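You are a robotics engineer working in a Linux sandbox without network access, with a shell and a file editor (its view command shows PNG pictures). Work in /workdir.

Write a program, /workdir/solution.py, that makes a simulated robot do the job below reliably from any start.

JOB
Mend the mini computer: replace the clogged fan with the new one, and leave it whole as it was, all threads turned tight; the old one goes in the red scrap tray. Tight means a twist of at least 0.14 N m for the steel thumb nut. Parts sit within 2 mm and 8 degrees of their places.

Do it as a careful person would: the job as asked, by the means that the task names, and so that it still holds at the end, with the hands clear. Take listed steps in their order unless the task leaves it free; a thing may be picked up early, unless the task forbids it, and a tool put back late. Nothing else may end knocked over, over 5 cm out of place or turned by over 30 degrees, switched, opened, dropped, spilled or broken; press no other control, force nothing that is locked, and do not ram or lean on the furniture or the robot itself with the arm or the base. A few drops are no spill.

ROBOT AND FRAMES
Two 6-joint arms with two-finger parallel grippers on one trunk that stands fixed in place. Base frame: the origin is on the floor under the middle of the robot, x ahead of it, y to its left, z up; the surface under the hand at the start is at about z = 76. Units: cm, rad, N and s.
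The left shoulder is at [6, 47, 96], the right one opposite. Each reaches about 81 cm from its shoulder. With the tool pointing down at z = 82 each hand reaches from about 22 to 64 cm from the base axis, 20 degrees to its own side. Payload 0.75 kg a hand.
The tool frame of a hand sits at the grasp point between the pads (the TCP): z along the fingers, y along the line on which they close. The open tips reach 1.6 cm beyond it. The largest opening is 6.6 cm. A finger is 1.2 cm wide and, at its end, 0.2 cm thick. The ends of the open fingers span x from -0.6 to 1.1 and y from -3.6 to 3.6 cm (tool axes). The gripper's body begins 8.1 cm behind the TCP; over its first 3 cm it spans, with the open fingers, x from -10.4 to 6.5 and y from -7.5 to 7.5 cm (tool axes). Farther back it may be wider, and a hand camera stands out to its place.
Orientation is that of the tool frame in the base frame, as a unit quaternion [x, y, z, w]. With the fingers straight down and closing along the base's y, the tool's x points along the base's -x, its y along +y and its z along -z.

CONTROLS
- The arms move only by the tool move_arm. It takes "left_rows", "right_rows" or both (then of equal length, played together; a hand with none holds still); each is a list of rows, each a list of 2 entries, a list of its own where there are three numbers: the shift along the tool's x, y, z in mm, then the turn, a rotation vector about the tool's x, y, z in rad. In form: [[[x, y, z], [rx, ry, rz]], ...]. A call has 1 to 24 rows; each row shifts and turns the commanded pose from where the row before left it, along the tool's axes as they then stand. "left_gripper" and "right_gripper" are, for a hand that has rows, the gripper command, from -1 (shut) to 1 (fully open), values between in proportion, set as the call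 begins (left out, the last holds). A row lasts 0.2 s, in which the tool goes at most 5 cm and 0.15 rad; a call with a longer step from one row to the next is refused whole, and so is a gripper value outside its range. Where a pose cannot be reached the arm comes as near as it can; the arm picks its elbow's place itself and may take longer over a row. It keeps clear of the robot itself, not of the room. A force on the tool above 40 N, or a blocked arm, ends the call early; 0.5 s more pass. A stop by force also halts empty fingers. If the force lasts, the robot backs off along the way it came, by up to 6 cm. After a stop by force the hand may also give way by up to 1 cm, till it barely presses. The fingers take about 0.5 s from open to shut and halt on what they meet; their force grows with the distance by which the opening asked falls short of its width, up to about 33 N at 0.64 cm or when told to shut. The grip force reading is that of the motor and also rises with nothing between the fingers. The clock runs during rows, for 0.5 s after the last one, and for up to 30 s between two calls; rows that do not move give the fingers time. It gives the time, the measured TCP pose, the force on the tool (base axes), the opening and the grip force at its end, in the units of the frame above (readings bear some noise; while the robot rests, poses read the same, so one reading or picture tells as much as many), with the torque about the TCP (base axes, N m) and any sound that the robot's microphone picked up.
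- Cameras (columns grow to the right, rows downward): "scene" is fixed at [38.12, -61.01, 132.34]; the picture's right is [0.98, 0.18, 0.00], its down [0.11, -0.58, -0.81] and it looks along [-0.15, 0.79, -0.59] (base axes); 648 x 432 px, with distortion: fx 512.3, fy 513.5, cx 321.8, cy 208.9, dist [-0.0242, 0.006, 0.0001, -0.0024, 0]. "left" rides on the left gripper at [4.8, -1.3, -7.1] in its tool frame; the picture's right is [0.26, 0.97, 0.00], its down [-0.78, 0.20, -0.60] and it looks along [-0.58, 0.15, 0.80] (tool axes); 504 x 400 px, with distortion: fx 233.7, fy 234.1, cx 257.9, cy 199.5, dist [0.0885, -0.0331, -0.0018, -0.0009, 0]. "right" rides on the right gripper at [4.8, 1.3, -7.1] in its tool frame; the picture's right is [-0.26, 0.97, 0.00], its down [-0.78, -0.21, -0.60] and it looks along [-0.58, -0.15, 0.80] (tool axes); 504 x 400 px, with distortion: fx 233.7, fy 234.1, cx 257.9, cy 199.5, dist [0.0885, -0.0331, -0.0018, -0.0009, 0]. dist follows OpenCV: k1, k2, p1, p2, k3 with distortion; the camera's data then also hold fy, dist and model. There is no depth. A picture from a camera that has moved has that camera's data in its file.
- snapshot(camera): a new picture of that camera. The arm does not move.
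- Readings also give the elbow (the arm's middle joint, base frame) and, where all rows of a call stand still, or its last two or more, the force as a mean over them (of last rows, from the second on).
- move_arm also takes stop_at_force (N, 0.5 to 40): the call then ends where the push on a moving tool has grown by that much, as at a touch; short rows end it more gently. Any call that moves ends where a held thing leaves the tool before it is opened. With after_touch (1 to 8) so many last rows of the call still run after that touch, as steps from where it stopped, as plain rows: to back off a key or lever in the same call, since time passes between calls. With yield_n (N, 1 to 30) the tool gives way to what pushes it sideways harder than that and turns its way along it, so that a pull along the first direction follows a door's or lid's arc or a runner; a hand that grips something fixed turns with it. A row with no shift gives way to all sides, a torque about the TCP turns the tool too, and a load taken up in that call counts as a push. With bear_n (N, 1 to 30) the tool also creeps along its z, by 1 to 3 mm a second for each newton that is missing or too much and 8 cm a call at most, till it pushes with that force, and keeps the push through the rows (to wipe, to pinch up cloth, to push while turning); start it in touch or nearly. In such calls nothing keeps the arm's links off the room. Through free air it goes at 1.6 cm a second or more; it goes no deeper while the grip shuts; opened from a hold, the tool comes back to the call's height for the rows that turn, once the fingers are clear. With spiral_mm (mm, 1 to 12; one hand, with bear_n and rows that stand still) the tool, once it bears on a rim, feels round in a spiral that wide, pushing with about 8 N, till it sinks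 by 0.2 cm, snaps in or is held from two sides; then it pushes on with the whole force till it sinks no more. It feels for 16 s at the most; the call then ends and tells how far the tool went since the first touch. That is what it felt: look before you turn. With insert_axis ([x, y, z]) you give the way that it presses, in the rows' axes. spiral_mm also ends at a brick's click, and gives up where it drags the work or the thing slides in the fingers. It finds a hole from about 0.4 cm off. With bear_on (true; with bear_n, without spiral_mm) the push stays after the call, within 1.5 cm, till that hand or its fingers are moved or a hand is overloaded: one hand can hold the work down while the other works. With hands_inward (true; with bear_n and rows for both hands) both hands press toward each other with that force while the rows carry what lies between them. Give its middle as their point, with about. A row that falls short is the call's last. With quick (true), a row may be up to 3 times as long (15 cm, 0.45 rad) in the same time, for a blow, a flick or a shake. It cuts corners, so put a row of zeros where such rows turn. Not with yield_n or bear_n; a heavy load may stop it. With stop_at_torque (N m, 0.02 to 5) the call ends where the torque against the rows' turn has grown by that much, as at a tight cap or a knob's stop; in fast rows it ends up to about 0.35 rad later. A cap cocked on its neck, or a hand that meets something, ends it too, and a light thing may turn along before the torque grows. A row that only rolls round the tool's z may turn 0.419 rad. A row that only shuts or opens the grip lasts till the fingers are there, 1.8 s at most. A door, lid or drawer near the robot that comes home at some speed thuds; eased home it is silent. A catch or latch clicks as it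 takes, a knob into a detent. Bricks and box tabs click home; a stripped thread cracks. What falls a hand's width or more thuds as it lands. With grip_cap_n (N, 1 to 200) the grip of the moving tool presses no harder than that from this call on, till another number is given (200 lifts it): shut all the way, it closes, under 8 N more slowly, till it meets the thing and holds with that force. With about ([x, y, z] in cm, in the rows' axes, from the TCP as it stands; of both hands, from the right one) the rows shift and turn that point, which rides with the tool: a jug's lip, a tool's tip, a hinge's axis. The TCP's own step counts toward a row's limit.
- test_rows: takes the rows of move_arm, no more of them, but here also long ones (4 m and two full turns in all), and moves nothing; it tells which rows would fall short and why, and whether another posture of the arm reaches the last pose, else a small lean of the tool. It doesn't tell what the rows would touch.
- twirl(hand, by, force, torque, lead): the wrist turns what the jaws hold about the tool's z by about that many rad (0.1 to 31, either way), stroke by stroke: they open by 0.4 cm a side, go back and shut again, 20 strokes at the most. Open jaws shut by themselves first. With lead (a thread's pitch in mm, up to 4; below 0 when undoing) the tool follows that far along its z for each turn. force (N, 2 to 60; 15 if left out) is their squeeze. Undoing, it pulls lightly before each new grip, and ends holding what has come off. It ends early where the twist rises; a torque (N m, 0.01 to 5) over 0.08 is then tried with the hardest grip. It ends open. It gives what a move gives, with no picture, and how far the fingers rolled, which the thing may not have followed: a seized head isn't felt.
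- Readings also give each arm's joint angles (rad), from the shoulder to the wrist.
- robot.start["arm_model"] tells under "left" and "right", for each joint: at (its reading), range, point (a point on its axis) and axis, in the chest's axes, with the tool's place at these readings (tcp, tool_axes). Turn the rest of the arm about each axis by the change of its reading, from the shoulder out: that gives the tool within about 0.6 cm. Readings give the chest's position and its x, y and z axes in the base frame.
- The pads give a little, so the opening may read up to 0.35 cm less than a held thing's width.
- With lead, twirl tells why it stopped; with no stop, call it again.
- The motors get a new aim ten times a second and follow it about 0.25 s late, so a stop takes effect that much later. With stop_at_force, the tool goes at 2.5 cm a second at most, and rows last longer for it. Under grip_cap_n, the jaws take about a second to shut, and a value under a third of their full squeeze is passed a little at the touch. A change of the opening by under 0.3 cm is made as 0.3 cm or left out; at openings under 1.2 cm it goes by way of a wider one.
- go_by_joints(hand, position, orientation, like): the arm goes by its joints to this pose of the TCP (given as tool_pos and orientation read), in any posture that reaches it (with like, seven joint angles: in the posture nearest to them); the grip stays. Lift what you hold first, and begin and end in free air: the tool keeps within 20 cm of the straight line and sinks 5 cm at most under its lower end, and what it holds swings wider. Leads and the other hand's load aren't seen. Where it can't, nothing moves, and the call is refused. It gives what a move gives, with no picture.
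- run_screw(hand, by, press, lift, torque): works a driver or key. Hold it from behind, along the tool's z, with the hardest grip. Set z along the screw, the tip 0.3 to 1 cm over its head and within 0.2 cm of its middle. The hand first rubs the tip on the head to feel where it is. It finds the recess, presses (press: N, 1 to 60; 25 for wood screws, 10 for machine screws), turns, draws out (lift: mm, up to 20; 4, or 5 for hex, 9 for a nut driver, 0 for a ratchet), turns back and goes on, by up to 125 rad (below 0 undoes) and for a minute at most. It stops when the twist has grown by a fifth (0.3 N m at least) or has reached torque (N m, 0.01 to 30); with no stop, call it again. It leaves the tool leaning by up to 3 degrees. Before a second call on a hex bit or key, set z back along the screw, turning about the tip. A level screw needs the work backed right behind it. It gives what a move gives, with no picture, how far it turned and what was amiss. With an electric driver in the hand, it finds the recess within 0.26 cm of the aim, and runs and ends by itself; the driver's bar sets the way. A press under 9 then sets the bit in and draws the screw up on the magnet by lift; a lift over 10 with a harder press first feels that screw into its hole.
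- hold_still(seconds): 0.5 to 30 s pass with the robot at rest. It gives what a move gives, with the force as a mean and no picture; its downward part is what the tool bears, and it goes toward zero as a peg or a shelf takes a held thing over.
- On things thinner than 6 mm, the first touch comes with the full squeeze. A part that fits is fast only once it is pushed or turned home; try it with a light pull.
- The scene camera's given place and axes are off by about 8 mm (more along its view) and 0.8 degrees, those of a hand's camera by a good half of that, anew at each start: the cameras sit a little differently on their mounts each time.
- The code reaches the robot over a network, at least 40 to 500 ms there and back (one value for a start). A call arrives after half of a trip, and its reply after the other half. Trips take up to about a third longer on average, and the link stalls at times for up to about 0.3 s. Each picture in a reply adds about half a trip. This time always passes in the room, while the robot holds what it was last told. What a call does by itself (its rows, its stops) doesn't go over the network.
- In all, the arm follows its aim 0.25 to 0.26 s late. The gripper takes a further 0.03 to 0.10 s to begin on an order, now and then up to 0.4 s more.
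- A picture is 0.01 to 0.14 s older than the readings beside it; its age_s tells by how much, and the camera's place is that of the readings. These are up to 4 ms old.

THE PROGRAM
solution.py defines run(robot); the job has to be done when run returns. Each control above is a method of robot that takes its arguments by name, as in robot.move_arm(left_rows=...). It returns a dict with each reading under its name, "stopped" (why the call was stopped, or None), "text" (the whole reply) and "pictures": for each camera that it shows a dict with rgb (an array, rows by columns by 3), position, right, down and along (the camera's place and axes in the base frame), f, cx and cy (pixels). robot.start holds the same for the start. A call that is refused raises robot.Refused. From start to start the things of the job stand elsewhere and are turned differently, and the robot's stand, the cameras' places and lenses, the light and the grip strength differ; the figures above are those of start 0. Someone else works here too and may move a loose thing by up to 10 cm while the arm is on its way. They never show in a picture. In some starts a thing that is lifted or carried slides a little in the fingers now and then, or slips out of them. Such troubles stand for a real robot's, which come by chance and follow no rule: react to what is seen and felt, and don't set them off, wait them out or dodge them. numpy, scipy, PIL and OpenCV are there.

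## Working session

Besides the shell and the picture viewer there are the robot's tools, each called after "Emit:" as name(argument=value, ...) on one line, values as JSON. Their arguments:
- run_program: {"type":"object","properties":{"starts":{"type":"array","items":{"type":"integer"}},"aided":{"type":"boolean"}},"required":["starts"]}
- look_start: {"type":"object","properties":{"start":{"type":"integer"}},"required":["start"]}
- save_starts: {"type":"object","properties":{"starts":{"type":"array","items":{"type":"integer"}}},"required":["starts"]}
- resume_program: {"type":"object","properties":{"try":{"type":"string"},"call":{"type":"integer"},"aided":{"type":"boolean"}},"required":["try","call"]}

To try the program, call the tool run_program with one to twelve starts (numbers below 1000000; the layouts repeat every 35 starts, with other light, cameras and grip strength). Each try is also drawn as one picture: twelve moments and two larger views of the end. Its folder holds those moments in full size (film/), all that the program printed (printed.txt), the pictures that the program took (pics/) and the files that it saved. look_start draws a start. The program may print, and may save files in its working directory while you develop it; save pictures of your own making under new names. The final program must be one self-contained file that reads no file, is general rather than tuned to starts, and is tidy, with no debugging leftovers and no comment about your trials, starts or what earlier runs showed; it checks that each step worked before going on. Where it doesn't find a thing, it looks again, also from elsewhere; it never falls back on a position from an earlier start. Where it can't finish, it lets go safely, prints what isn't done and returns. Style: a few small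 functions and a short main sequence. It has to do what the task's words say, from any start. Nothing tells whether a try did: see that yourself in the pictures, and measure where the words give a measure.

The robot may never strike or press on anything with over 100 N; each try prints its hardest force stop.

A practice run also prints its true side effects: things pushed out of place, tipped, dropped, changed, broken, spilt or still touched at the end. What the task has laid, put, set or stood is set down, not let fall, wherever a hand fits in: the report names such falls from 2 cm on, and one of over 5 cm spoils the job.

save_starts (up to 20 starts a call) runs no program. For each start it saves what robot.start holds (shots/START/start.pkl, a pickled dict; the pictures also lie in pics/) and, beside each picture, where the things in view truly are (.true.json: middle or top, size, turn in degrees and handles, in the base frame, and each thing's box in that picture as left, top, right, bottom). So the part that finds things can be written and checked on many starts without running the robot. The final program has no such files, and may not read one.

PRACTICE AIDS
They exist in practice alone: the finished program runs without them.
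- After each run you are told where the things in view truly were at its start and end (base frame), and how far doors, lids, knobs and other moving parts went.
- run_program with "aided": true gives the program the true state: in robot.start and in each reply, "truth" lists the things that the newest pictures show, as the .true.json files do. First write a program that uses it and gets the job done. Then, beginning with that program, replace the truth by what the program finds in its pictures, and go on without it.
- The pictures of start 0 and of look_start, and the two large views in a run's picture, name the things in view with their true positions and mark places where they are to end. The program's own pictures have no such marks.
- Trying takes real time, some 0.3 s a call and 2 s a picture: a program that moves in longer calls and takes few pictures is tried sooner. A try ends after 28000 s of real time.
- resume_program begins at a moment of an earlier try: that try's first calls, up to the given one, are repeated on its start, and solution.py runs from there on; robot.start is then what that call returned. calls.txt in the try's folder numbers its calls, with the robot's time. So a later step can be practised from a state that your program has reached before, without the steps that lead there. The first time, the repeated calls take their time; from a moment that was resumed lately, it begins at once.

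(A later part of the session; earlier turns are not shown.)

Emit:
run_program(starts=[421,422,423,424,425,426,427,428,429,430,431,432])

```text
start 421: the program ran to its end; ended at 1302 s after 787 calls; force stops 0; side effects: none; picture: runs/073_start421/film.png
truly, at the start (base frame, cm): mini computer case middle [44.2, 12.5, 78.1], turned -12.0 degrees; vented lid middle [44.2, 12.5, 78.9], turned -12.0 degrees; new fan middle [42.9, 2.7, 76.5], turned -175.0 degrees; steel thumb nut middle [39.5, 13.5, 80.0], turned -12.0 degrees; steel thumb nut middle [48.9, 11.5, 80.0], turned -12.0 degrees; clogged fan middle [44.2, 12.5, 77.9], turned -12.0 degrees; red scrap tray top [35.0, -19.0, 76.4], turned -85.0 degrees; red scrap tray middle [35.0, -19.0, 77.1], turned -85.0 degrees; empty white reel middle [48.5, -14.5, 77.2], turned -70.0 degrees; kitchen scale tare button middle [57.4, -7.5, 77.9], slid to -0.0 (shut 0.0, open 0.2); mug middle [58.0, -22.0, 80.7], turned -120.0 degrees; soldering iron middle [61.1, 29.5, 79.9], turned -90.0 degrees; green practice board middle [54.5, 41.5, 77.4], turned -90.0 degrees; lid middle [72.0, -23.0, 97.0], turned -70.0 degrees; steel board holder middle [54.5, 41.5, 76.7], turned -90.0 degrees; soldering iron rest middle [61.0, 31.0, 78.3], turned -90.0 degrees
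truly, at the end (base frame, cm): mini computer case middle [44.0, 12.0, 78.1], turned -12.0 degrees; vented lid middle [44.0, 12.1, 78.9], turned -12.0 degrees; new fan middle [44.0, 12.0, 77.9], turned -102.0 degrees; steel thumb nut middle [39.3, 13.1, 80.0], turned -16.0 degrees; steel thumb nut middle [48.6, 11.0, 80.0], turned -19.0 degrees; clogged fan middle [35.4, -18.5, 76.9], turned 95.0 degrees; red scrap tray top [35.0, -19.0, 76.4], turned -85.0 degrees; red scrap tray middle [35.0, -19.0, 77.1], turned -85.0 degrees; empty white reel middle [48.5, -14.5, 77.2], turned -70.0 degrees; mug middle [58.0, -22.0, 80.7], turned -120.0 degrees; kitchen scale tare button middle [57.4, -7.5, 77.9], slid to -0.0 (shut 0.0, open 0.2)
truly, parts that move: kitchen scale tare button slides from 0 (shut) to 2 (open) mm: -0 at the start, -0 to -0 on the way, -0 at the end; top desk drawer slides from 0 (shut) to 360 (open) mm: 0 at the start, 0 to 0 on the way, 0 at the end; middle desk drawer slides from 0 (shut) to 360 (open) mm: 0 at the start, 0 to 0 on the way, 0 at the end; soldering switch slides from 0 (shut) to 12 (open) mm: 0 at the start, 0 to 0 on the way, 0 at the end
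scrap old fan: the old fan is out of sight

start 422: the program ran to its end; ended at 1293 s after 723 calls; force stops 0; side effects: none; picture: runs/073_start422/film.png
truly, at the start (base frame, cm): mini computer case middle [39.5, 15.7, 78.1], turned -61.0 degrees; vented lid middle [39.5, 15.7, 78.9], turned -61.0 degrees; new fan middle [44.5, -1.5, 76.5], turned -24.0 degrees; steel thumb nut middle [37.2, 19.9, 80.0], turned -61.0 degrees; steel thumb nut middle [41.9, 11.5, 80.0], turned -61.0 degrees; red scrap tray top [41.7, -17.9, 76.4], turned -78.0 degrees; red scrap tray middle [41.7, -17.9, 77.1], turned -78.0 degrees; empty white reel middle [53.5, -9.5, 77.2], turned -70.0 degrees; mug middle [63.0, -17.0, 80.7], turned -120.0 degrees; kitchen scale tare button middle [62.4, -2.5, 77.9], slid to -0.0 (shut 0.0, open 0.2); soldering iron middle [66.1, 34.5, 79.9], turned -90.0 degrees; green practice board middle [59.5, 46.5, 77.4], turned -90.0 degrees; steel board holder middle [59.5, 46.5, 76.7], turned -90.0 degrees; top desk drawer middle [48.5, -1.9, 61.8], slid to 0.0 (shut 0.0, open 36.0); soldering iron rest middle [66.0, 36.0, 78.3], turned -90.0 degrees; kitchen scale middle [71.0, 3.0, 76.9], turned -90.0 degrees
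truly, at the end (base frame, cm): mini computer case middle [40.0, 15.7, 78.1], turned -60.0 degrees; vented lid middle [40.0, 15.7, 78.9], turned -59.0 degrees; new fan middle [40.0, 15.7, 77.9], turned -150.0 degrees; steel thumb nut middle [37.5, 19.9, 80.0], turned -83.0 degrees; steel thumb nut middle [42.4, 11.6, 80.0], turned -39.0 degrees; clogged fan middle [41.7, -17.4, 76.9], turned 87.0 degrees; red scrap tray top [41.8, -17.4, 76.4], turned -78.0 degrees; red scrap tray middle [41.8, -17.4, 77.1], turned -78.0 degrees; empty white reel middle [53.5, -9.5, 77.2], turned -70.0 degrees; green practice board middle [59.5, 46.5, 77.4], turned -90.0 degrees; steel board holder middle [59.5, 46.5, 76.7], turned -90.0 degrees; soldering iron middle [66.1, 34.5, 79.9], turned -90.0 degrees; mug middle [63.0, -17.0, 80.7], turned -120.0 degrees; soldering iron rest middle [66.0, 36.0, 78.3], turned -90.0 degrees
truly, parts that move: kitchen scale tare button slides from 0 (shut) to 2 (open) mm: -0 at the start, -0 to -0 on the way, -0 at the end; top desk drawer slides from 0 (shut) to 360 (open) mm: 0 at the start, 0 to 0 on the way, 0 at the end; middle desk drawer slides from 0 (shut) to 360 (open) mm: 0 at the start, 0 to 0 on the way, 0 at the end

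start 423: the program ran to its end; ended at 1317 s after 710 calls; force stops 0; side effects: none; picture: runs/073_start423/film.png
truly, at the start (base frame, cm): mini computer case middle [42.7, 7.8, 78.1], turned -86.0 degrees; vented lid middle [42.7, 7.8, 78.9], turned -86.0 degrees; new fan middle [29.6, 9.9, 76.5], turned -67.0 degrees; steel thumb nut middle [42.4, 12.6, 80.0], turned -86.0 degrees; steel thumb nut middle [43.0, 3.0, 80.0], turned -86.0 degrees; red scrap tray top [33.8, -6.8, 76.4], turned -109.0 degrees; red scrap tray middle [33.8, -6.8, 77.1], turned -109.0 degrees; empty white reel middle [48.5, -4.5, 77.2], turned -70.0 degrees; mug middle [58.0, -12.0, 80.7], turned -120.0 degrees; kitchen scale tare button middle [57.4, 2.5, 77.9], slid to -0.0 (shut 0.0, open 0.2); lid middle [72.0, -13.0, 97.0], turned -70.0 degrees; soldering iron middle [61.1, 39.5, 79.9], turned -90.0 degrees; water bottle middle [72.0, -13.0, 86.6], turned -70.0 degrees; kitchen scale middle [66.0, 8.0, 76.9], turned -90.0 degrees; soldering iron rest middle [61.0, 41.0, 78.3], turned -90.0 degrees
truly, at the end (base frame, cm): mini computer case middle [43.3, 8.1, 78.1], turned -85.0 degrees; vented lid middle [43.4, 8.1, 78.9], turned -85.0 degrees; new fan middle [43.3, 8.1, 77.9], turned 95.0 degrees; steel thumb nut middle [43.0, 12.9, 80.0], turned -134.0 degrees; steel thumb nut middle [43.7, 3.3, 80.0], turned -123.0 degrees; clogged fan middle [34.1, -6.7, 76.9], turned 55.0 degrees; red scrap tray top [33.9, -6.5, 76.4], turned -109.0 degrees; red scrap tray middle [33.9, -6.5, 77.1], turned -109.0 degrees; empty white reel middle [48.5, -4.5, 77.2], turned -70.0 degrees; mug middle [58.0, -12.0, 80.7], turned -120.0 degrees
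truly, parts that move: kitchen scale tare button slides from 0 (shut) to 2 (open) mm: -0 at the start, -0 to -0 on the way, -0 at the end; top desk drawer slides from 0 (shut) to 360 (open) mm: 0 at the start, 0 to 0 on the way, 0 at the end; soldering switch slides from 0 (shut) to 12 (open) mm: 0 at the start, 0 to 0 on the way, 0 at the end; middle desk drawer slides from 0 (shut) to 360 (open) mm: 0 at the start, 0 to 0 on the way, 0 at the end

start 424: the program ran to its end; ended at 1746 s after 855 calls; force stops 0; side effects: none; picture: runs/073_start424/film.png
truly, at the start (base frame, cm): mini computer case middle [40.5, 13.7, 78.1], turned -92.0 degrees; vented lid middle [40.5, 13.7, 78.9], turned -92.0 degrees; new fan middle [32.5, 1.0, 76.5], turned 70.0 degrees; steel thumb nut middle [40.7, 18.5, 80.0], turned -92.0 degrees; steel thumb nut middle [40.4, 8.9, 80.0], turned -92.0 degrees; clogged fan middle [40.5, 13.7, 77.9], turned -92.0 degrees; red scrap tray top [35.1, -15.8, 76.4], turned -61.0 degrees; red scrap tray middle [35.1, -15.8, 77.1], turned -61.0 degrees; empty white reel middle [48.5, -14.5, 77.2], turned -70.0 degrees; soldering iron middle [61.1, 29.4, 79.9], turned -90.0 degrees; kitchen scale tare button middle [57.4, -7.5, 77.9], slid to -0.0 (shut 0.0, open 0.2); green practice board middle [54.5, 41.5, 77.4], turned -90.0 degrees; mug middle [58.0, -22.0, 80.7], turned -120.0 degrees; steel board holder middle [54.5, 41.5, 76.7], turned -90.0 degrees; soldering iron rest middle [61.0, 31.0, 78.3], turned -90.0 degrees; kitchen scale middle [66.0, -2.0, 76.9], turned -90.0 degrees
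truly, at the end (base frame, cm): mini computer case middle [40.4, 13.8, 78.1], turned -92.0 degrees; vented lid middle [40.4, 13.8, 78.9], turned -92.0 degrees; new fan middle [40.4, 13.8, 77.9], turned -92.0 degrees; steel thumb nut middle [40.6, 18.6, 80.0], turned -8.0 degrees; steel thumb nut middle [40.2, 9.0, 80.0], turned 37.0 degrees; clogged fan middle [35.1, -15.7, 76.9], turned 89.0 degrees; red scrap tray top [35.1, -15.8, 76.4], turned -61.0 degrees; red scrap tray middle [35.1, -15.8, 77.1], turned -61.0 degrees; empty white reel middle [48.5, -14.5, 77.2], turned -70.0 degrees; green practice board middle [54.5, 41.5, 77.4], turned -90.0 degrees; steel board holder middle [54.5, 41.5, 76.7], turned -90.0 degrees; mug middle [58.0, -22.0, 80.7], turned -120.0 degrees; soldering iron middle [61.1, 29.4, 79.9], turned -90.0 degrees; soldering iron rest middle [61.0, 31.0, 78.3], turned -90.0 degrees; kitchen scale tare button middle [57.4, -7.5, 77.9], slid to -0.0 (shut 0.0, open 0.2)
truly, parts that move: kitchen scale tare button slides from 0 (shut) to 2 (open) mm: -0 at the start, -0 to -0 on the way, -0 at the end; top desk drawer slides from 0 (shut) to 360 (open) mm: 0 at the start, 0 to 0 on the way, 0 at the end; spray head slides from 0 (shut) to 5 (open) mm: -0 at the start, -0 to -0 on the way, -0 at the end; soldering switch slides from 0 (shut) to 12 (open) mm: 0 at the start, 0 to 0 on the way, 0 at the end
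put on lid: stopped in row 4 (left hand): the held thing left the tool; the commanded pose is now the measured one
put on lid: stopped in row 4 (left hand): the held thing left the tool; the commanded pose is now the measured one

start 425: the program ran to its end; ended at 1367 s after 872 calls; force stops 0; side effects: none; picture: runs/073_start425/film.png
truly, at the start (base frame, cm): mini computer case middle [36.5, 3.7, 78.1], turned -152.0 degrees; vented lid middle [36.5, 3.7, 78.9], turned -152.0 degrees; new fan middle [45.1, -9.9, 76.5], turned 38.0 degrees; steel thumb nut middle [40.7, 6.0, 80.0], turned -152.0 degrees; steel thumb nut middle [32.2, 1.5, 80.0], turned -152.0 degrees; clogged fan middle [36.5, 3.7, 77.9], turned -152.0 degrees; red scrap tray top [32.6, -9.5, 76.4], turned 100.0 degrees; red scrap tray middle [32.6, -9.5, 77.1], turned 100.0 degrees; empty white reel middle [48.5, -24.5, 77.2], turned -70.0 degrees; soldering iron middle [61.1, 19.4, 79.9], turned -90.0 degrees; green practice board middle [54.5, 31.5, 77.4], turned -90.0 degrees; steel board holder middle [54.5, 31.5, 76.7], turned -90.0 degrees; soldering iron rest middle [61.0, 21.0, 78.3], turned -90.0 degrees; kitchen scale tare button middle [57.4, -17.5, 77.9], slid to -0.0 (shut 0.0, open 0.2); mug middle [58.0, -32.0, 80.7], turned -120.0 degrees
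truly, at the end (base frame, cm): mini computer case middle [37.1, 3.9, 78.1], turned -154.0 degrees; vented lid middle [37.1, 3.9, 78.9], turned -154.0 degrees; new fan middle [37.1, 3.9, 77.9], turned 26.0 degrees; steel thumb nut middle [41.4, 6.0, 80.0], turned -165.0 degrees; steel thumb nut middle [32.8, 1.8, 80.0], turned -111.0 degrees; clogged fan middle [33.0, -9.4, 76.9], turned -171.0 degrees; red scrap tray top [32.6, -9.5, 76.4], turned 100.0 degrees; empty white reel middle [48.5, -24.5, 77.2], turned -70.0 degrees; red scrap tray middle [32.6, -9.5, 77.1], turned 100.0 degrees; green practice board middle [54.5, 31.5, 77.4], turned -90.0 degrees; steel board holder middle [54.5, 31.5, 76.7], turned -90.0 degrees; mug middle [58.0, -32.0, 80.7], turned -120.0 degrees; top desk drawer middle [43.5, -16.9, 61.8], slid to 0.0 (shut 0.0, open 36.0); soldering iron rest middle [61.0, 21.0, 78.3], turned -90.0 degrees; soldering iron middle [61.1, 19.4, 79.9], turned -90.0 degrees
truly, parts that move: kitchen scale tare button slides from 0 (shut) to 2 (open) mm: -0 at the start, -0 to -0 on the way, -0 at the end; top desk drawer slides from 0 (shut) to 360 (open) mm: 0 at the start, 0 to 0 on the way, 0 at the end; spray head slides from 0 (shut) to 5 (open) mm: -0 at the start, -0 to -0 on the way, -0 at the end
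fit new fan: the new fan does not snap in
screw on nut: the nut is out of sight

start 426: the program ran to its end; ended at 1360 s after 850 calls; force stops 0; side effects: none; picture: runs/073_start426/film.png
truly, at the start (base frame, cm): mini computer case middle [46.0, 2.4, 78.1], turned -107.0 degrees; vented lid middle [46.0, 2.4, 78.9], turned -107.0 degrees; new fan middle [37.5, -8.3, 76.5], turned 103.0 degrees; steel thumb nut middle [47.4, 7.0, 80.0], turned -107.0 degrees; steel thumb nut middle [44.6, -2.2, 80.0], turned -107.0 degrees; clogged fan middle [46.0, 2.4, 77.9], turned -107.0 degrees; red scrap tray top [36.1, -20.5, 76.4], turned 12.0 degrees; red scrap tray middle [36.1, -20.5, 77.1], turned 12.0 degrees; empty white reel middle [48.5, -24.5, 77.2], turned -70.0 degrees; kitchen scale tare button middle [57.4, -17.5, 77.9], slid to -0.0 (shut 0.0, open 0.2); soldering iron middle [61.1, 19.4, 79.9], turned -90.0 degrees; green practice board middle [54.5, 31.5, 77.4], turned -90.0 degrees; steel board holder middle [54.5, 31.5, 76.7], turned -90.0 degrees; soldering iron rest middle [61.0, 21.0, 78.3], turned -90.0 degrees; mug middle [58.0, -32.0, 80.7], turned -120.0 degrees; kitchen scale middle [66.0, -12.0, 76.9], turned -90.0 degrees
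truly, at the end (base frame, cm): mini computer case middle [46.2, 2.4, 78.1], turned -108.0 degrees; vented lid middle [46.3, 2.4, 78.9], turned -108.0 degrees; new fan middle [46.2, 2.4, 77.9], turned 162.0 degrees; steel thumb nut middle [47.7, 7.0, 80.0], turned -61.0 degrees; steel thumb nut middle [44.8, -2.2, 80.0], turned 2.0 degrees; clogged fan middle [35.9, -20.5, 76.9], turned -93.0 degrees; red scrap tray top [36.0, -20.6, 76.4], turned 12.0 degrees; red scrap tray middle [36.0, -20.6, 77.1], turned 12.0 degrees; empty white reel middle [48.5, -24.5, 77.2], turned -70.0 degrees; green practice board middle [54.5, 31.5, 77.4], turned -90.0 degrees; steel board holder middle [54.5, 31.5, 76.7], turned -90.0 degrees; mug middle [58.0, -32.0, 80.7], turned -120.0 degrees; top desk drawer middle [43.5, -16.9, 61.8], slid to 0.0 (shut 0.0, open 36.0); soldering iron rest middle [61.0, 21.0, 78.3], turned -90.0 degrees; soldering iron middle [61.1, 19.4, 79.9], turned -90.0 degrees
truly, parts that move: kitchen scale tare button slides from 0 (shut) to 2 (open) mm: -0 at the start, -0 to -0 on the way, -0 at the end; top desk drawer slides from 0 (shut) to 360 (open) mm: 0 at the start, 0 to 0 on the way, 0 at the end; spray head slides from 0 (shut) to 5 (open) mm: -0 at the start, -0 to -0 on the way, -0 at the end; soldering switch slides from 0 (shut) to 12 (open) mm: 0 at the start, 0 to 0 on the way, 0 at the end
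take off lid: stopped in row 4 (left hand): the held thing left the tool; the commanded pose is now the measured one
scrap old fan: the tray is out of sight

start 427: the program ran to its end; ended at 1406 s after 810 calls; force stops 0; side effects: none; picture: runs/073_start427/film.png
truly, at the start (base frame, cm): mini computer case middle [37.9, -5.2, 78.1], turned -82.0 degrees; vented lid middle [37.9, -5.2, 78.9], turned -82.0 degrees; new fan middle [49.6, 12.5, 76.5], turned -59.0 degrees; steel thumb nut middle [37.2, -0.5, 80.0], turned -82.0 degrees; steel thumb nut middle [38.5, -10.0, 80.0], turned -82.0 degrees; red scrap tray top [52.5, -3.3, 76.4], turned -163.0 degrees; empty white reel middle [53.5, -19.5, 77.2], turned -70.0 degrees; red scrap tray middle [52.5, -3.3, 77.1], turned -163.0 degrees; mug middle [63.0, -27.0, 80.7], turned -120.0 degrees; kitchen scale tare button middle [62.4, -12.5, 77.9], slid to -0.0 (shut 0.0, open 0.2); soldering iron middle [66.1, 24.4, 79.9], turned -90.0 degrees; lid middle [77.0, -28.0, 97.0], turned -70.0 degrees; soldering iron rest middle [66.0, 26.0, 78.3], turned -90.0 degrees; green practice board middle [59.5, 36.5, 77.4], turned -90.0 degrees; steel board holder middle [59.5, 36.5, 76.7], turned -90.0 degrees; top desk drawer middle [48.5, -11.9, 61.8], slid to 0.0 (shut 0.0, open 36.0)
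truly, at the end (base frame, cm): mini computer case middle [37.4, -4.9, 78.1], turned -84.0 degrees; vented lid middle [37.5, -4.9, 78.9], turned -84.0 degrees; new fan middle [37.4, -4.9, 77.9], turned 96.0 degrees; steel thumb nut middle [36.9, -0.2, 80.0], turned -140.0 degrees; steel thumb nut middle [37.9, -9.7, 80.0], turned -88.0 degrees; clogged fan middle [52.4, -3.2, 76.9], turned 91.0 degrees; red scrap tray top [52.6, -3.0, 76.4], turned -163.0 degrees; empty white reel middle [53.5, -19.5, 77.2], turned -70.0 degrees; green practice board middle [59.5, 36.5, 77.4], turned -90.0 degrees; steel board holder middle [59.5, 36.5, 76.7], turned -90.0 degrees; mug middle [63.0, -27.0, 80.7], turned -120.0 degrees; red scrap tray middle [52.6, -3.0, 77.1], turned -163.0 degrees
truly, parts that move: kitchen scale tare button slides from 0 (shut) to 2 (open) mm: -0 at the start, -0 to -0 on the way, -0 at the end; top desk drawer slides from 0 (shut) to 360 (open) mm: 0 at the start, 0 to 0 on the way, 0 at the end; spray head slides from 0 (shut) to 5 (open) mm: -0 at the start, -0 to -0 on the way, -0 at the end; middle desk drawer slides from 0 (shut) to 360 (open) mm: 0 at the start, 0 to 0 on the way, 0 at the end

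start 428: the program ran to its end; ended at 1270 s after 788 calls; force stops 0; side effects: none; picture: runs/073_start428/film.png
truly, at the start (base frame, cm): mini computer case middle [43.1, 5.6, 78.1], turned -116.0 degrees; vented lid middle [43.1, 5.6, 78.9], turned -116.0 degrees; new fan middle [46.4, -7.4, 76.5], turned 131.0 degrees; steel thumb nut middle [45.2, 9.9, 80.0], turned -116.0 degrees; steel thumb nut middle [41.0, 1.3, 80.0], turned -116.0 degrees; clogged fan middle [43.1, 5.6, 77.9], turned -116.0 degrees; red scrap tray top [46.9, -21.7, 76.4], turned -82.0 degrees; red scrap tray middle [46.9, -21.7, 77.1], turned -82.0 degrees; empty white reel middle [58.5, -14.5, 77.2], turned -70.0 degrees; kitchen scale tare button middle [67.4, -7.5, 77.9], slid to -0.0 (shut 0.0, open 0.2); mug middle [68.0, -22.0, 80.7], turned -120.0 degrees; top desk drawer middle [53.5, -6.9, 61.8], slid to 0.0 (shut 0.0, open 36.0)
truly, at the end (base frame, cm): mini computer case middle [43.5, 5.4, 78.1], turned -117.0 degrees; vented lid middle [43.5, 5.5, 78.9], turned -117.0 degrees; new fan middle [43.5, 5.4, 77.9], turned -27.0 degrees; steel thumb nut middle [45.7, 9.7, 80.0], turned -70.0 degrees; steel thumb nut middle [41.3, 1.2, 80.0], turned -100.0 degrees; clogged fan middle [46.8, -21.7, 76.9], turned -97.0 degrees; red scrap tray top [46.8, -21.7, 76.4], turned -82.0 degrees; red scrap tray middle [46.8, -21.7, 77.1], turned -82.0 degrees; empty white reel middle [58.5, -14.5, 77.2], turned -70.0 degrees
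truly, parts that move: kitchen scale tare button slides from 0 (shut) to 2 (open) mm: -0 at the start, -0 to -0 on the way, -0 at the end; top desk drawer slides from 0 (shut) to 360 (open) mm: 0 at the start, 0 to 0 on the way, 0 at the end; middle desk drawer slides from 0 (shut) to 360 (open) mm: 0 at the start, 0 to 0 on the way, 0 at the end

start 429: the program ran to its end; ended at 1260 s after 779 calls; force stops 0; side effects: none; picture: runs/073_start429/film.png
truly, at the start (base frame, cm): mini computer case middle [43.4, 16.3, 78.1], turned -22.0 degrees; vented lid middle [43.4, 16.3, 78.9], turned -22.0 degrees; new fan middle [35.3, -0.2, 76.5], turned 135.0 degrees; steel thumb nut middle [38.9, 18.1, 80.0], turned -22.0 degrees; steel thumb nut middle [47.8, 14.5, 80.0], turned -22.0 degrees; clogged fan middle [43.4, 16.3, 77.9], turned -22.0 degrees; red scrap tray top [37.7, -10.2, 76.4], turned -86.0 degrees; red scrap tray middle [37.7, -10.2, 77.1], turned -86.0 degrees; empty white reel middle [48.5, -4.5, 77.2], turned -70.0 degrees; mug middle [58.0, -12.0, 80.7], turned -120.0 degrees; kitchen scale tare button middle [57.4, 2.5, 77.9], slid to -0.0 (shut 0.0, open 0.2); soldering iron middle [61.1, 39.4, 79.9], turned -90.0 degrees; water bottle middle [72.0, -13.0, 86.6], turned -70.0 degrees; soldering iron rest middle [61.0, 41.0, 78.3], turned -90.0 degrees; kitchen scale middle [66.0, 8.0, 76.9], turned -90.0 degrees; steel board holder middle [54.5, 51.5, 76.7], turned -90.0 degrees
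truly, at the end (base frame, cm): mini computer case middle [42.9, 16.0, 78.1], turned -22.0 degrees; vented lid middle [42.9, 16.0, 78.9], turned -22.0 degrees; new fan middle [42.9, 16.0, 77.9], turned 158.0 degrees; steel thumb nut middle [38.4, 17.8, 80.0], turned 46.0 degrees; steel thumb nut middle [47.3, 14.2, 80.0], turned -35.0 degrees; clogged fan middle [37.8, -10.3, 76.9], turned 64.0 degrees; red scrap tray top [37.7, -10.2, 76.4], turned -86.0 degrees; red scrap tray middle [37.7, -10.2, 77.1], turned -86.0 degrees; steel board holder middle [54.5, 51.5, 76.7], turned -90.0 degrees; empty white reel middle [48.5, -4.5, 77.2], turned -70.0 degrees; mug middle [58.0, -12.0, 80.7], turned -120.0 degrees
truly, parts that move: kitchen scale tare button slides from 0 (shut) to 2 (open) mm: -0 at the start, -0 to -0 on the way, -0 at the end; top desk drawer slides from 0 (shut) to 360 (open) mm: 0 at the start, 0 to 0 on the way, 0 at the end; middle desk drawer slides from 0 (shut) to 360 (open) mm: 0 at the start, 0 to 0 on the way, 0 at the end; soldering switch slides from 0 (shut) to 12 (open) mm: 0 at the start, 0 to 0 on the way, 0 at the end

start 430: the program ran to its end; ended at 746 s after 489 calls; force stops 0; side effects: none; picture: runs/073_start430/film.png
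truly, at the start (base frame, cm): mini computer case middle [35.5, 6.9, 78.1], turned -57.0 degrees; vented lid middle [35.5, 6.9, 78.9], turned -57.0 degrees; new fan middle [39.0, -11.1, 76.5], turned 87.0 degrees; steel thumb nut middle [32.9, 10.9, 80.0], turned -57.0 degrees; steel thumb nut middle [38.1, 2.8, 80.0], turned -57.0 degrees; clogged fan middle [35.5, 6.9, 77.9], turned -57.0 degrees; red scrap tray top [52.0, 6.1, 76.4], turned -76.0 degrees; empty white reel middle [53.5, -9.5, 77.2], turned -70.0 degrees; red scrap tray middle [52.0, 6.1, 77.1], turned -76.0 degrees; kitchen scale tare button middle [62.4, -2.5, 77.9], slid to -0.0 (shut 0.0, open 0.2); mug middle [63.0, -17.0, 80.7], turned -120.0 degrees; soldering iron middle [66.1, 34.5, 79.9], turned -90.0 degrees; soldering iron rest middle [66.0, 36.0, 78.3], turned -90.0 degrees; top desk drawer middle [48.5, -1.9, 61.8], slid to 0.0 (shut 0.0, open 36.0); steel board holder middle [59.5, 46.5, 76.7], turned -90.0 degrees; kitchen scale middle [71.0, 3.0, 76.9], turned -90.0 degrees
truly, at the end (base frame, cm): mini computer case middle [36.6, 7.4, 78.1], turned -37.0 degrees; vented lid middle [36.6, 7.4, 79.0], turned -37.0 degrees; new fan middle [36.6, 7.4, 77.9], turned 53.0 degrees; steel thumb nut middle [35.7, -1.3, 76.6], turned 29.0 degrees; steel thumb nut middle [40.5, 4.6, 80.5], turned -15.0 degrees; clogged fan middle [52.0, 6.2, 76.9], turned 14.0 degrees; red scrap tray top [51.9, 6.1, 76.4], turned -76.0 degrees; empty white reel middle [53.5, -9.5, 77.2], turned -70.0 degrees; red scrap tray middle [51.9, 6.1, 77.1], turned -76.0 degrees; mug middle [63.0, -17.0, 80.7], turned -120.0 degrees
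truly, parts that move: kitchen scale tare button slides from 0 (shut) to 2 (open) mm: -0 at the start, -0 to -0 on the way, -0 at the end; top desk drawer slides from 0 (shut) to 360 (open) mm: 0 at the start, 0 to 0 on the way, 0 at the end; middle desk drawer slides from 0 (shut) to 360 (open) mm: 0 at the start, 0 to 0 on the way, 0 at the end
screw on nut: the case cannot be brought within reach
screw on nut: the case cannot be brought within reach
screw on nut: the case cannot be brought within reach
screw on nut: the case cannot be brought within reach
screw on nut: the case cannot be brought within reach
screw on nut: the case cannot be brought within reach
screw on nut: the case cannot be brought within reach
Not done: screw on nut, screw on nut, put case back

start 431: the program ran to its end; ended at 1312 s after 796 calls; force stops 0; side effects: none; picture: runs/073_start431/film.png
truly, at the start (base frame, cm): mini computer case middle [40.9, 7.0, 78.1], turned -105.0 degrees; vented lid middle [40.9, 7.0, 78.9], turned -105.0 degrees; new fan middle [30.5, 7.4, 76.5], turned 158.0 degrees; steel thumb nut middle [42.1, 11.7, 80.0], turned -105.0 degrees; steel thumb nut middle [39.7, 2.4, 80.0], turned -105.0 degrees; clogged fan middle [40.9, 7.0, 77.9], turned -105.0 degrees; red scrap tray top [38.2, -12.2, 76.4], turned -83.0 degrees; red scrap tray middle [38.2, -12.2, 77.1], turned -83.0 degrees; empty white reel middle [48.5, -4.5, 77.2], turned -70.0 degrees; mug middle [58.0, -12.0, 80.7], turned -120.0 degrees; kitchen scale tare button middle [57.4, 2.5, 77.9], slid to -0.0 (shut 0.0, open 0.2); lid middle [72.0, -13.0, 97.0], turned -70.0 degrees; water bottle middle [72.0, -13.0, 86.6], turned -70.0 degrees; top desk drawer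 middle [43.5, 3.1, 61.8], slid to 0.0 (shut 0.0, open 36.0); kitchen scale middle [66.0, 8.0, 76.9], turned -90.0 degrees; soldering iron middle [61.1, 39.4, 79.9], turned -90.0 degrees
truly, at the end (base frame, cm): mini computer case middle [38.8, 7.9, 78.1], turned -123.0 degrees; vented lid middle [38.8, 7.9, 78.9], turned -123.0 degrees; new fan middle [38.8, 7.9, 77.9], turned -33.0 degrees; steel thumb nut middle [41.4, 11.9, 80.0], turned -131.0 degrees; steel thumb nut middle [36.2, 3.9, 80.0], turned -29.0 degrees; clogged fan middle [38.2, -12.4, 76.9], turned -98.0 degrees; red scrap tray top [38.2, -12.2, 76.4], turned -83.0 degrees; red scrap tray middle [38.2, -12.2, 77.1], turned -83.0 degrees; empty white reel middle [48.5, -4.5, 77.2], turned -70.0 degrees; mug middle [58.0, -12.0, 80.7], turned -120.0 degrees
truly, parts that move: kitchen scale tare button slides from 0 (shut) to 2 (open) mm: -0 at the start, -0 to -0 on the way, -0 at the end; top desk drawer slides from 0 (shut) to 360 (open) mm: 0 at the start, 0 to 0 on the way, 0 at the end; middle desk drawer slides from 0 (shut) to 360 (open) mm: 0 at the start, 0 to 0 on the way, 0 at the end
screw on nut: the case is out of sight

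start 432: the program ran to its end; ended at 1523 s after 806 calls; force stops 0; side effects: none; picture: runs/073_start432/film.png
truly, at the start (base frame, cm): mini computer case middle [51.3, 16.6, 78.1], turned -119.0 degrees; vented lid middle [51.3, 16.6, 78.9], turned -119.0 degrees; new fan middle [39.0, 3.9, 76.5], turned -173.0 degrees; steel thumb nut middle [53.7, 20.8, 80.0], turned -119.0 degrees; steel thumb nut middle [49.0, 12.4, 80.0], turned -119.0 degrees; clogged fan middle [51.3, 16.6, 77.9], turned -119.0 degrees; red scrap tray top [42.0, -5.2, 76.4], turned 99.0 degrees; red scrap tray middle [42.0, -5.2, 77.1], turned 99.0 degrees; empty white reel middle [53.5, 0.5, 77.2], turned -70.0 degrees; soldering iron middle [66.1, 44.4, 79.9], turned -90.0 degrees; mug middle [63.0, -7.0, 80.7], turned -120.0 degrees; soldering iron rest middle [66.0, 46.0, 78.3], turned -90.0 degrees; kitchen scale tare button middle [62.4, 7.5, 77.9], slid to -0.0 (shut 0.0, open 0.2); top desk drawer middle [48.5, 8.1, 61.8], slid to 0.0 (shut 0.0, open 36.0); kitchen scale middle [71.0, 13.0, 76.9], turned -90.0 degrees; soldering iron lead middle [77.3, 31.6, 76.6]
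truly, at the end (base frame, cm): mini computer case middle [50.7, 16.2, 78.1], turned -119.0 degrees; vented lid middle [50.7, 16.3, 78.9], turned -120.0 degrees; new fan middle [50.7, 16.2, 77.9], turned -29.0 degrees; steel thumb nut middle [53.0, 20.4, 80.0], turned -84.0 degrees; steel thumb nut middle [48.3, 12.0, 80.0], turned -130.0 degrees; clogged fan middle [42.3, -5.4, 76.9], turned -36.0 degrees; red scrap tray top [42.0, -5.2, 76.4], turned 99.0 degrees; red scrap tray middle [42.0, -5.2, 77.1], turned 99.0 degrees
truly, parts that move: kitchen scale tare button slides from 0 (shut) to 2 (open) mm: -0 at the start, -0 to -0 on the way, -0 at the end; top desk drawer slides from 0 (shut) to 360 (open) mm: 0 at the start, 0 to 0 on the way, 0 at the end; middle desk drawer slides from 0 (shut) to 360 (open) mm: 0 at the start, 0 to 0 on the way, 0 at the end
take off lid: stopped in row 11 (left hand): the held thing left the tool; the commanded pose is now the measured one
scrap old fan: the hands could not both get at the case where it stood
scrap old fan: there is no room for the old fan
```

View /workdir/runs/073_start430/film.png

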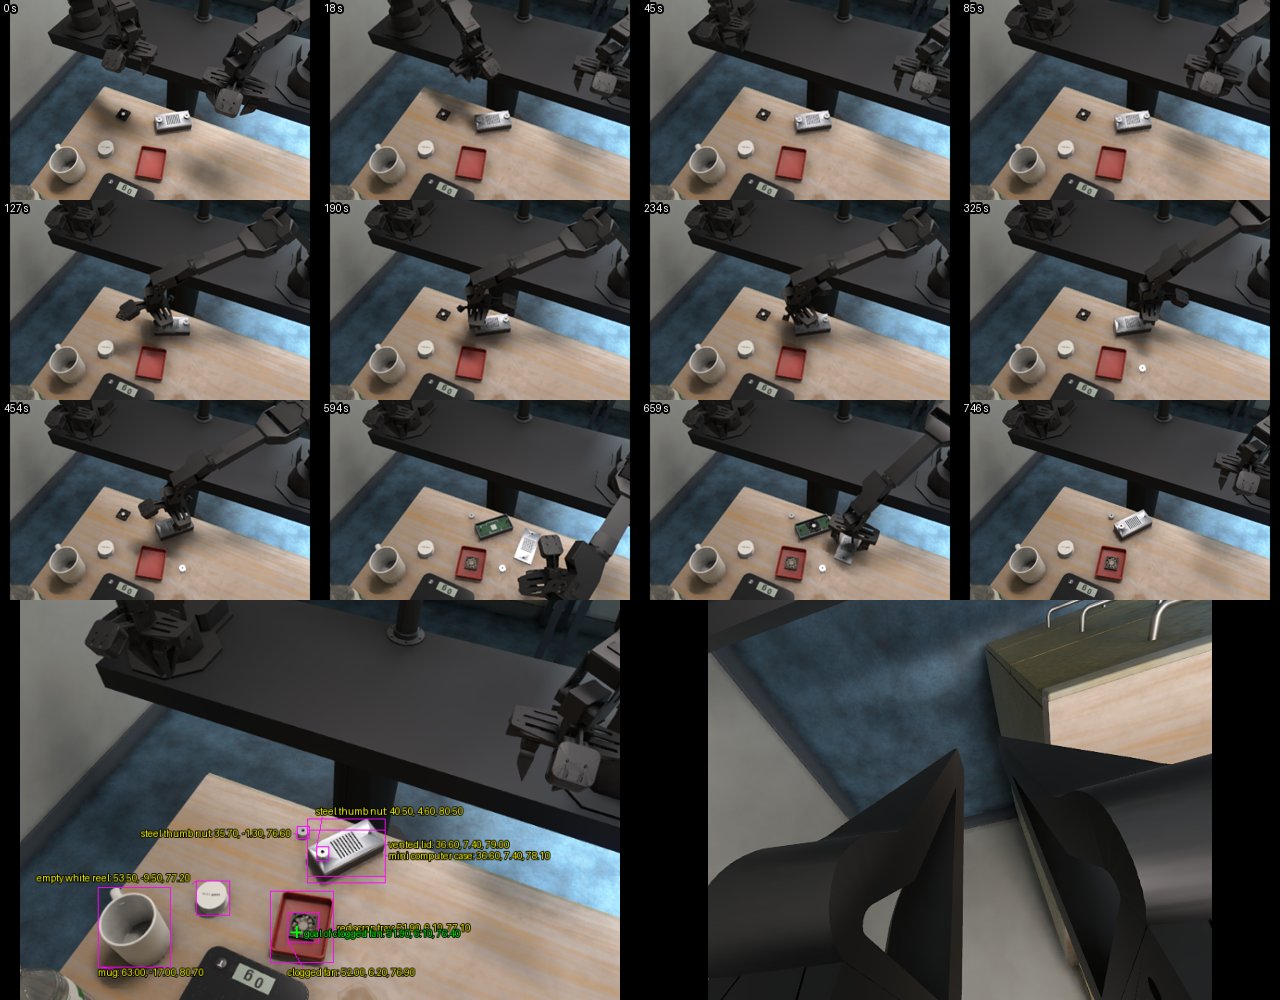

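```bash
cd /workdir/runs/073_start430; ls; tail -60 calls.txt | cut -c1-170; ls pics | tail -20; cd /workdir/dev; cat res.sh; cat wrap.py | head -120; cat edge_eval.py
```

```text
calls.txt
film
film.png
pics
printed.txt
solution.py
430 669.2 s snapshot
431 671.1 s move_arm
432 671.2 s snapshot
433 672.9 s move_arm
434 673.0 s snapshot
435 674.7 s move_arm
436 674.8 s snapshot
437 676.6 s move_arm
438 678.4 s move_arm
439 678.5 s snapshot
440 680.1 s move_arm
441 680.2 s snapshot
442 681.8 s move_arm
443 681.9 s snapshot
444 684.1 s move_arm
445 684.2 s snapshot
446 685.2 s move_arm
447 686.2 s move_arm
448 688.4 s move_arm
449 688.4 s snapshot
450 690.1 s move_arm
451 695.1 s move_arm
452 695.2 s snapshot
453 697.5 s move_arm
454 699.2 s move_arm
455 699.3 s snapshot
456 701.0 s move_arm
457 701.0 s snapshot
458 703.3 s move_arm
459 703.3 s snapshot
460 704.6 s move_arm
461 704.6 s snapshot
462 707.3 s move_arm
463 712.7 s move_arm
464 713.5 s move_arm
465 713.6 s snapshot
466 717.2 s move_arm
467 717.2 s snapshot
468 719.1 s move_arm
469 719.1 s snapshot
470 719.6 s snapshot
471 721.9 s move_arm
472 721.9 s snapshot
473 723.8 s move_arm
474 723.9 s snapshot
475 725.7 s move_arm
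476 725.7 s snapshot
477 728.1 s move_arm
478 729.1 s move_arm
479 730.1 s move_arm
480 731.1 s move_arm
481 731.1 s snapshot
482 732.4 s snapshot
483 733.5 s move_arm
484 734.4 s move_arm
485 735.4 s move_arm
486 736.7 s move_arm
487 737.6 s move_arm
488 740.0 s move_arm
489 745.5 s move_arm
509_left.json
509_left.png
513_left.json
513_left.png
515_left.json
515_left.png
517_left.json
517_left.png
518_left.json
518_left.png
520_left.json
520_left.png
522_left.json
522_left.png
524_left.json
524_left.png
529_left.json
529_left.png
530_left.json
530_left.png
# res.sh RUN STEP [UNTIL]
cat > /workdir/solution.py <<EOT
import sys
sys.path.insert(0,'/workdir/dev')
import wrap
def run(robot):
    wrap.main(robot,resume=('$1',$2),until=${3:-99},fix=wrap.renew)
EOT
tail -1 /workdir/runs/$1/printed.txt
"""Dev harness: logging, truth errors, checkpoints."""
import sys,pickle,os,time,functools,traceback
sys.path.insert(0,'/workdir/dev')
import sol
from sol import *
from dbg import draw
G=dict(n=0,t=0,truth=[],depth=0,looks=[],reply=None)
LOG=None
def log(*a):
    print('%4d %6.1f '%(G['n'],G['t'])+'  '*G['depth']+' '.join(str(np.round(x,2)) if isinstance(x,(np.ndarray,float)) else str(x) for x in a),file=LOG,flush=True)
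class Proxy:
    def __init__(s,r): s.r=r;s.start=r.start;s.Refused=r.Refused
    def __getattr__(s,name):
        f=getattr(s.r,name)
        def g(**k):
            G['n']+=1
            try: r=f(**k)
            except s.Refused as e: log('REFUSED',name,e);raise
            if name=='hold_still': log('hold',k)
            G['t']=r.get('t',G['t']) or G['t']
            if 'truth' in r and name=='snapshot': G['truth']=r['truth']
            if name!='snapshot': G['reply']=r
            h=[l for l in r['text'].split('\n') if 'heard' in l]
            if h or r['stopped']: log('!!',name,h,r['stopped'],[k for k in r if 'heard' in k or 'sound' in k])
            return r
        return g
NAMES={'case':'mini computer case','lid':'vented lid','nut':'steel thumb nut','old fan':'clogged fan','new fan':'new fan','tray':'red scrap tray'}
def tr(thing,pose):
    t=[x for x in G['truth'] if x['name']==NAMES[thing.name] and 'centre' in x]
    if not t: return None
    t=min(t,key=lambda x:norm(np.array(x['centre'][:2])-pose[:2,3]))
    return t
def err(thing,pose):
    t=tr(thing,pose)
    if not t: return ''
    d=pose[:3,3]-[*t['centre'][:2],t['foot_top_z'][0]]
    return 'err %s %.1f tilt %s'%(np.round(d,2),np.degrees(wrap(place_of(pose)[2]-np.radians(t['yaw']),thing.period or 1e-9)),t['tilt'])
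last={}
def keep(cls,name):
    f=getattr(cls,name)
    def g(*a,**k):
        last[name]=r=f(*a,**k);return r
    setattr(cls,name,g)
def save_pic(p,M,T,text):
    os.makedirs('v',exist_ok=True)
    cv2.imwrite('v/%04d.jpg'%G['n'],draw(p,M,T,2,text='%d %s'%(G['n'],text)),[1,85])
    G['looks'].append((G['n'],text,{k:v for k,v in p.shot.items() if k!='rgb'},p.camera,T,G['truth']))
def score_of(p,M,T):
    px,n,way,w,seen=p.find_edges(M,T,1.5)
    return w@np.exp(-.5*(way/.7)**2)/max(seen.sum(),.4*p.faces(M,inv(T)[:3,3]).sum()+1),seen.sum()
def nm(x):
    return x.side if isinstance(x,Hand) else x.name if isinstance(x,Thing) else x if isinstance(x,(int,float,str)) else np.round(x[:3,3],2) if isinstance(x,np.ndarray) and x.shape==(4,4) else np.round(x,2) if isinstance(x,np.ndarray) and x.size<4 else ''
def trace(owner,name,after=None):
    f=getattr(owner,name)
    @functools.wraps(f)
    def g(*a,**k):
        if not after: log(name,*[nm(x) for x in a])
        G['depth']+=1
        try: r=f(*a,**k)
        finally: G['depth']-=1
        if after: after(r,*a,**k)
        return r
    setattr(owner,name,g)
def after_look(r,hand,thing,*a,**k):
    p=last['view'];T=inv(hand.pose@hand.mount)@thing.pose;s,n=score_of(p,thing.edges,T)
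    log('look',hand.side,thing.name,bool(r),'s %.2f n %d'%(s,n),thing.place,thing.lie if thing.fallen else '',err(thing,thing.pose),'tool',(inv(thing.pose)@hand.pose)[:3,3])
    save_pic(p,thing.edges,T,'%s %.2f'%(thing.name,s))
def after_load(r,hand,*a,**k):
    p=last['view'];T=inv(hand.mount)@hand.in_hand;s,n=score_of(p,hand.load.edges,T)
    log('load',hand.side,hand.load.name,'s %.2f n %d'%(s,n),hand.in_hand[:3,3],'at',r[:3,3],'tilt %.1f'%np.degrees(np.arccos(min(1,r[2,2]))),err(hand.load,r))
    save_pic(p,hand.load.edges,T,'held %s %.2f'%(hand.load.name,s))
def force(h): r=G['reply'];return r[h.side+'_ft_force'][2]
def install():
    keep(Hand,'view')
    def record(name):
        f=getattr(Hand,name)
        def g(h,*a,**k):
            import copy
            r,h.robot=h.robot,None;h.partner.robot=None;st=copy.deepcopy((h,a));h.robot=h.partner.robot=r
            out=f(h,*a,**k);st[0].angles=h.angles.copy();G.setdefault('calls',[]).append((G['n'],name,*st));return out
        setattr(Hand,name,g)
    record('look');record('check_load');record('left_behind')
    trace(Hand,'left_behind',lambda r,*a:log('left_behind',r,a[-1]))
    trace(Hand,'look',after_look);trace(Hand,'check_load',after_load)
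    trace(Hand,'calibrate',lambda r,h:log('calibrate',h.side,h.mount_score,h.mount[:3,3]))
    trace(Arm,'press',lambda r,h,f:log('press',h.side,f,'F',force(h),'z %.2f'%h.pose[2,3]))
    trace(Arm,'grip',lambda r,h,f:log('grip',h.side,f,h.opening))
    trace(Arm,'roll',lambda r,h,f,*a,**k:log('roll',h.side,float(f),r,'tw %.3f'%G['reply'][h.side+'_wrist_torque'][2],'F',force(h),'q6 %.2f'%h.angles[5],'z %.2f'%h.pose[2,3]))
    for owner,names in ((Bench,'rest find approach take set_down park pass_on release spot'),(sol,'come_to_nut turn_nut lift_from_case shift_case bring_case_near take_upright right_nut drag_free lift_free check_lid recover find_nut let_go tidy_up plan_pull pull_old_fan put_on_nut')):
        for n in names.split():
            if hasattr(owner,n): trace(owner,n)
    trace(sol,'examine_nut',lambda r,b,h,n:log('examine','%.2f'%r[0],'tip %.2f'%r[1],r[2],float(r[3]),err(n,on_table(r[2],r[3])),G.pop('post','')))
    fp=sol.fit_posture
    def fp2(p,n,tip,yaw):
        r=fp(p,n,tip,yaw);d=G.setdefault('pd',{});d.setdefault((tip,yaw),[]).append(r[0])
        if len(d)==38 and len(d[tip,yaw])==3: G['post']=np.array([max(np.mean(v) for k,v in d.items() if k[0]==t) for t in (0,.8,PI/2,PI)]);del G['pd']
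        return r
    sol.fit_posture=fp2
    go,send=Arm.go,Arm.send
    def go2(h,goal,step=2.5,touching=False):
        rec=dict(side=h.side,n=G['n'],start=h.angles.copy(),was=h.wanted.copy(),aim0=h.aim.copy(),slack=h.slack.copy(),touching=touching,load=h.load and h.load.name,step=step)
        try: go(h,goal,step,touching)
        finally: rec.update(end=h.angles.copy(),wanted=h.wanted.copy(),aims=last.get('aims'),J=h.chain(h.angles)[1]);G.setdefault('gos',[]).append(rec)
    rows=Arm.rows
    def rows2(h,aims): last['aims']=np.array(aims);return rows(h,aims)
    Arm.go,Arm.rows=go2,rows2
    f=sol.attempt
    def attempt(bench,step,*a):
        G['step']=G.get('step',-1)+1
        if G['step']<G.get('skip',0): return True
        if G['step']>=G.get('until',99): raise SystemExit
        robot=bench.robot;bench.robot=None
        for h in bench.hands:h.robot=None
        os.makedirs('ck',exist_ok=True);pickle.dump((bench,G['n']),open('ck/%d.pkl'%G['step'],'wb'))
        bench.robot=robot
        for h in bench.hands:h.robot=robot
        log('=== STEP',G['step'],step.__name__);G.setdefault('marks',[]).append('%d:%d'%(G['step'],G['n']))
        return f(bench,step,*a)
    sol.attempt=attempt
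    def pr(*a):
from dbg import *
import sol
def t(s,n):
    for cam in ('scene','left','right'):
        x=true(s,cam,n)
        if x: return np.r_[x['centre'][:2],np.radians(x['yaw'])]
for d in sorted(glob.glob('/workdir/runs/'+sys.argv[1])):
    s=int(d.split('start')[1]);L=s%35;e=t(L,'empty white reel')[0]-23.5
    if L==28: continue
    out=[]
    for k in (1,2,4,7,8,9):
        try: b=ck(os.path.basename(d),k)
        except Exception as x: continue
        if b.case.place is None: continue
        st=studs_at(b.case.place[None]);m=b.top.at(b.top.inland(b.case),st).min();tr=st[...,0].min()-e
        out.append('%5.1f/%5.1f'%(m,tr))
    print('%3d %2d'%(s,L),*out)
```

```bash
cd /workdir/dev; cp /workdir/solution.py good_073.py; cp -r src src_073; cat sol_wrap.py; cp sol_wrap.py /workdir/solution.py; sed -n 120,200p wrap.py; cat dbg.py | head -60; cat lg.sh
```

```text
import sys
sys.path.insert(0,'/workdir/dev')
import wrap
def run(robot):
    wrap.main(robot)
    def pr(*a):
        print(G['n'],*a);log('PRINT',*a);e=sys.exc_info()[1]
        if e is not None and not isinstance(e,Trouble): print('CRASH',traceback.format_exc(limit=-3));log(traceback.format_exc())
    sol.print=pr
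def main(robot,resume=None,until=99,fix=None):
    global LOG
    LOG=open('log.txt','w');install();robot=Proxy(robot);G['until']=until;t0=time.process_time()
    if resume:
        bench,G['n']=pickle.load(open('/workdir/runs/%s/ck/%d.pkl'%resume,'rb'));G['skip']=resume[1]
        bench.robot=robot
        for h in bench.hands:h.robot=robot
        if fix: fix(bench)
        sol.Bench.__new__=lambda cls,*a:bench;sol.Bench.__init__=lambda *a:None
    try: sol.run(robot)
    except SystemExit: pass
    except Exception: traceback.print_exc(limit=-4,file=sys.stdout);log(traceback.format_exc())
    finally:
        pickle.dump(G['looks'],open('looks.pkl','wb'));pickle.dump(G.get('gos'),open('gos.pkl','wb'));pickle.dump(G.get('calls'),open('calls.pkl','wb'))
        print('calls',G['n'],'t',G['t'],'cpu %.0f'%(time.process_time()-t0),' '.join(G.get('marks',[])))
def renew(bench):
    """Give a bench of an older checkpoint the present models."""
    new=object.__new__(sol.Bench);BENCH_INIT(new,bench.robot)
    edges={len(getattr(sol,k)):getattr(sol,k) for k in 'SHUT_CASE WALLS CLOGGED_CASE EMPTY_CASE CASE_ENDS'.split()}
    for k in 'case lid old_fan new_fan tray'.split():
        a,b=getattr(bench,k),getattr(new,k);b.place,b.lie,b.fallen=a.place,a.lie,a.fallen
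        if k=='case': b.edges=edges[len(a.edges)]
        setattr(bench,k,b)
    for a,b in zip(bench.nuts,new.nuts): b.place,b.lie,b.fallen,b.undone=a.place,a.lie,a.fallen,(bench.undone[a] if hasattr(bench,'undone') else a.undone)
    bench.nuts=new.nuts
    if not hasattr(bench,'stand'): bench.stand=bench.case.place
BENCH_INIT=sol.Bench.__init__
import sys,time,json,pickle,os;sys.path.insert(0,'/workdir/dev')
from sol import *
np.set_printoptions(precision=2,suppress=True,linewidth=200)
def draw(p,M=None,T=None,sc=2,gam=.8,crop=None,text=''):
    im=cv2.resize((255*(p.shot['rgb'][...,::-1]/255)**gam).astype(np.uint8),None,fx=sc,fy=sc,interpolation=cv2.INTER_CUBIC)
    if M is not None:
        px,n,way,w,seen=p.find_edges(M,T,1.5)
        for u,a,b,c in zip(px,way,w,seen):
            if c: cv2.circle(im,tuple(np.round((u+.5)*sc-.5).astype(int).tolist()),1,(0,255,0) if b>.4 and abs(a)<.8 else (255,0,255),-1)
        if crop:
            c=np.round(p.project(T[:3,3])*sc).astype(int);k=int(crop*sc);im=cv2.copyMakeBorder(im,k,k,k,k,0);c=np.clip(c,0,np.array(im.shape[1::-1])-2*k);im=im[c[1]:c[1]+2*k,c[0]:c[0]+2*k].copy()
    cv2.putText(im,text,(4,16),0,.55,(0,255,255),2)
    return im
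def sheet(ims,cols):
    ims=list(ims)
    while len(ims)%cols: ims.append(0*ims[0])
    cv2.imwrite('/workdir/dev/o.png',np.vstack([np.hstack(ims[i:i+cols]) for i in range(0,len(ims),cols)]))
def start(s): return pickle.load(open(f'/workdir/shots/{s}/start.pkl','rb'))
def true(s,cam,n):
    t=[x for x in json.load(open(f'/workdir/shots/{s}/pics/000_{cam}.true.json'))['things'] if x['name']==n and 'centre' in x]
    return t and t[0]
SD=np.array([1,1,1.5,.06,.06,.1])
def fit6(p,M,T0,reach=5,SD=SD):
    f=lambda x:T0@frame((SD*x)[:3],(SD*x)[3:]);sc,x,_=p.fit(M,f,np.zeros(6),reach);return sc,f(x)

import glob,functools
@functools.lru_cache(None)
def index(run):
    d=glob.glob('/workdir/runs/'+run)[0]
    ns=[int(l.split()[0]) for l in open(d+'/calls.txt') if 'snapshot' in l]
    fs=sorted((f for f in glob.glob(d+'/pics/*.png') if not os.path.basename(f).startswith('000')),key=lambda f:int(os.path.basename(f).split('_')[0]))
    return d,dict(zip(ns[::-1],fs[::-1]))
def shot(run,n):
    f=index(run)[1][n];j=json.load(open(f[:-4]+'.json'));j['rgb']=cv2.imread(f)[...,::-1];return j
def looks(run): return pickle.load(open(index(run)[0]+'/looks.pkl','rb'))
def ck(run,k): return pickle.load(open(index(run)[0]+'/ck/%d.pkl'%k,'rb'))[0]
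def mapim(b,marks=(),sc=2):
    im=cv2.cvtColor((b.top.bare*160+40).astype(np.uint8),cv2.COLOR_GRAY2BGR)
    for t in b.others(): im[b.top.distance(t)<.1]=(0,140,255)
    for h in b.hands: im[np.abs(norm(b.top.cells[...,:2]-h.shoulder,axis=2)-58)<.15]=(255,0,0)
    for m in marks: im[tuple(((np.array(m[:2])-b.top.CORNER)/.25).astype(int))]=(0,0,255)
    return cv2.resize(im[::-1,::-1],None,fx=sc,fy=sc,interpolation=cv2.INTER_NEAREST)
# lg.sh RUN FROM TO : condensed log
awk -v a=$2 -v b=$3 '$1>=a && $1<=b' /workdir/runs/$1/log.txt | grep -v "grip \|press \|let_go\|rest \|roll \|  find \|approach\|tidy_up\|release\|park \|${4:-xxxx}" | sed 's/  */ /g; s/\[ /[/g; s/ \]/]/g' | cut -d' ' -f2,4- | cut -c1-${5:-125}
```

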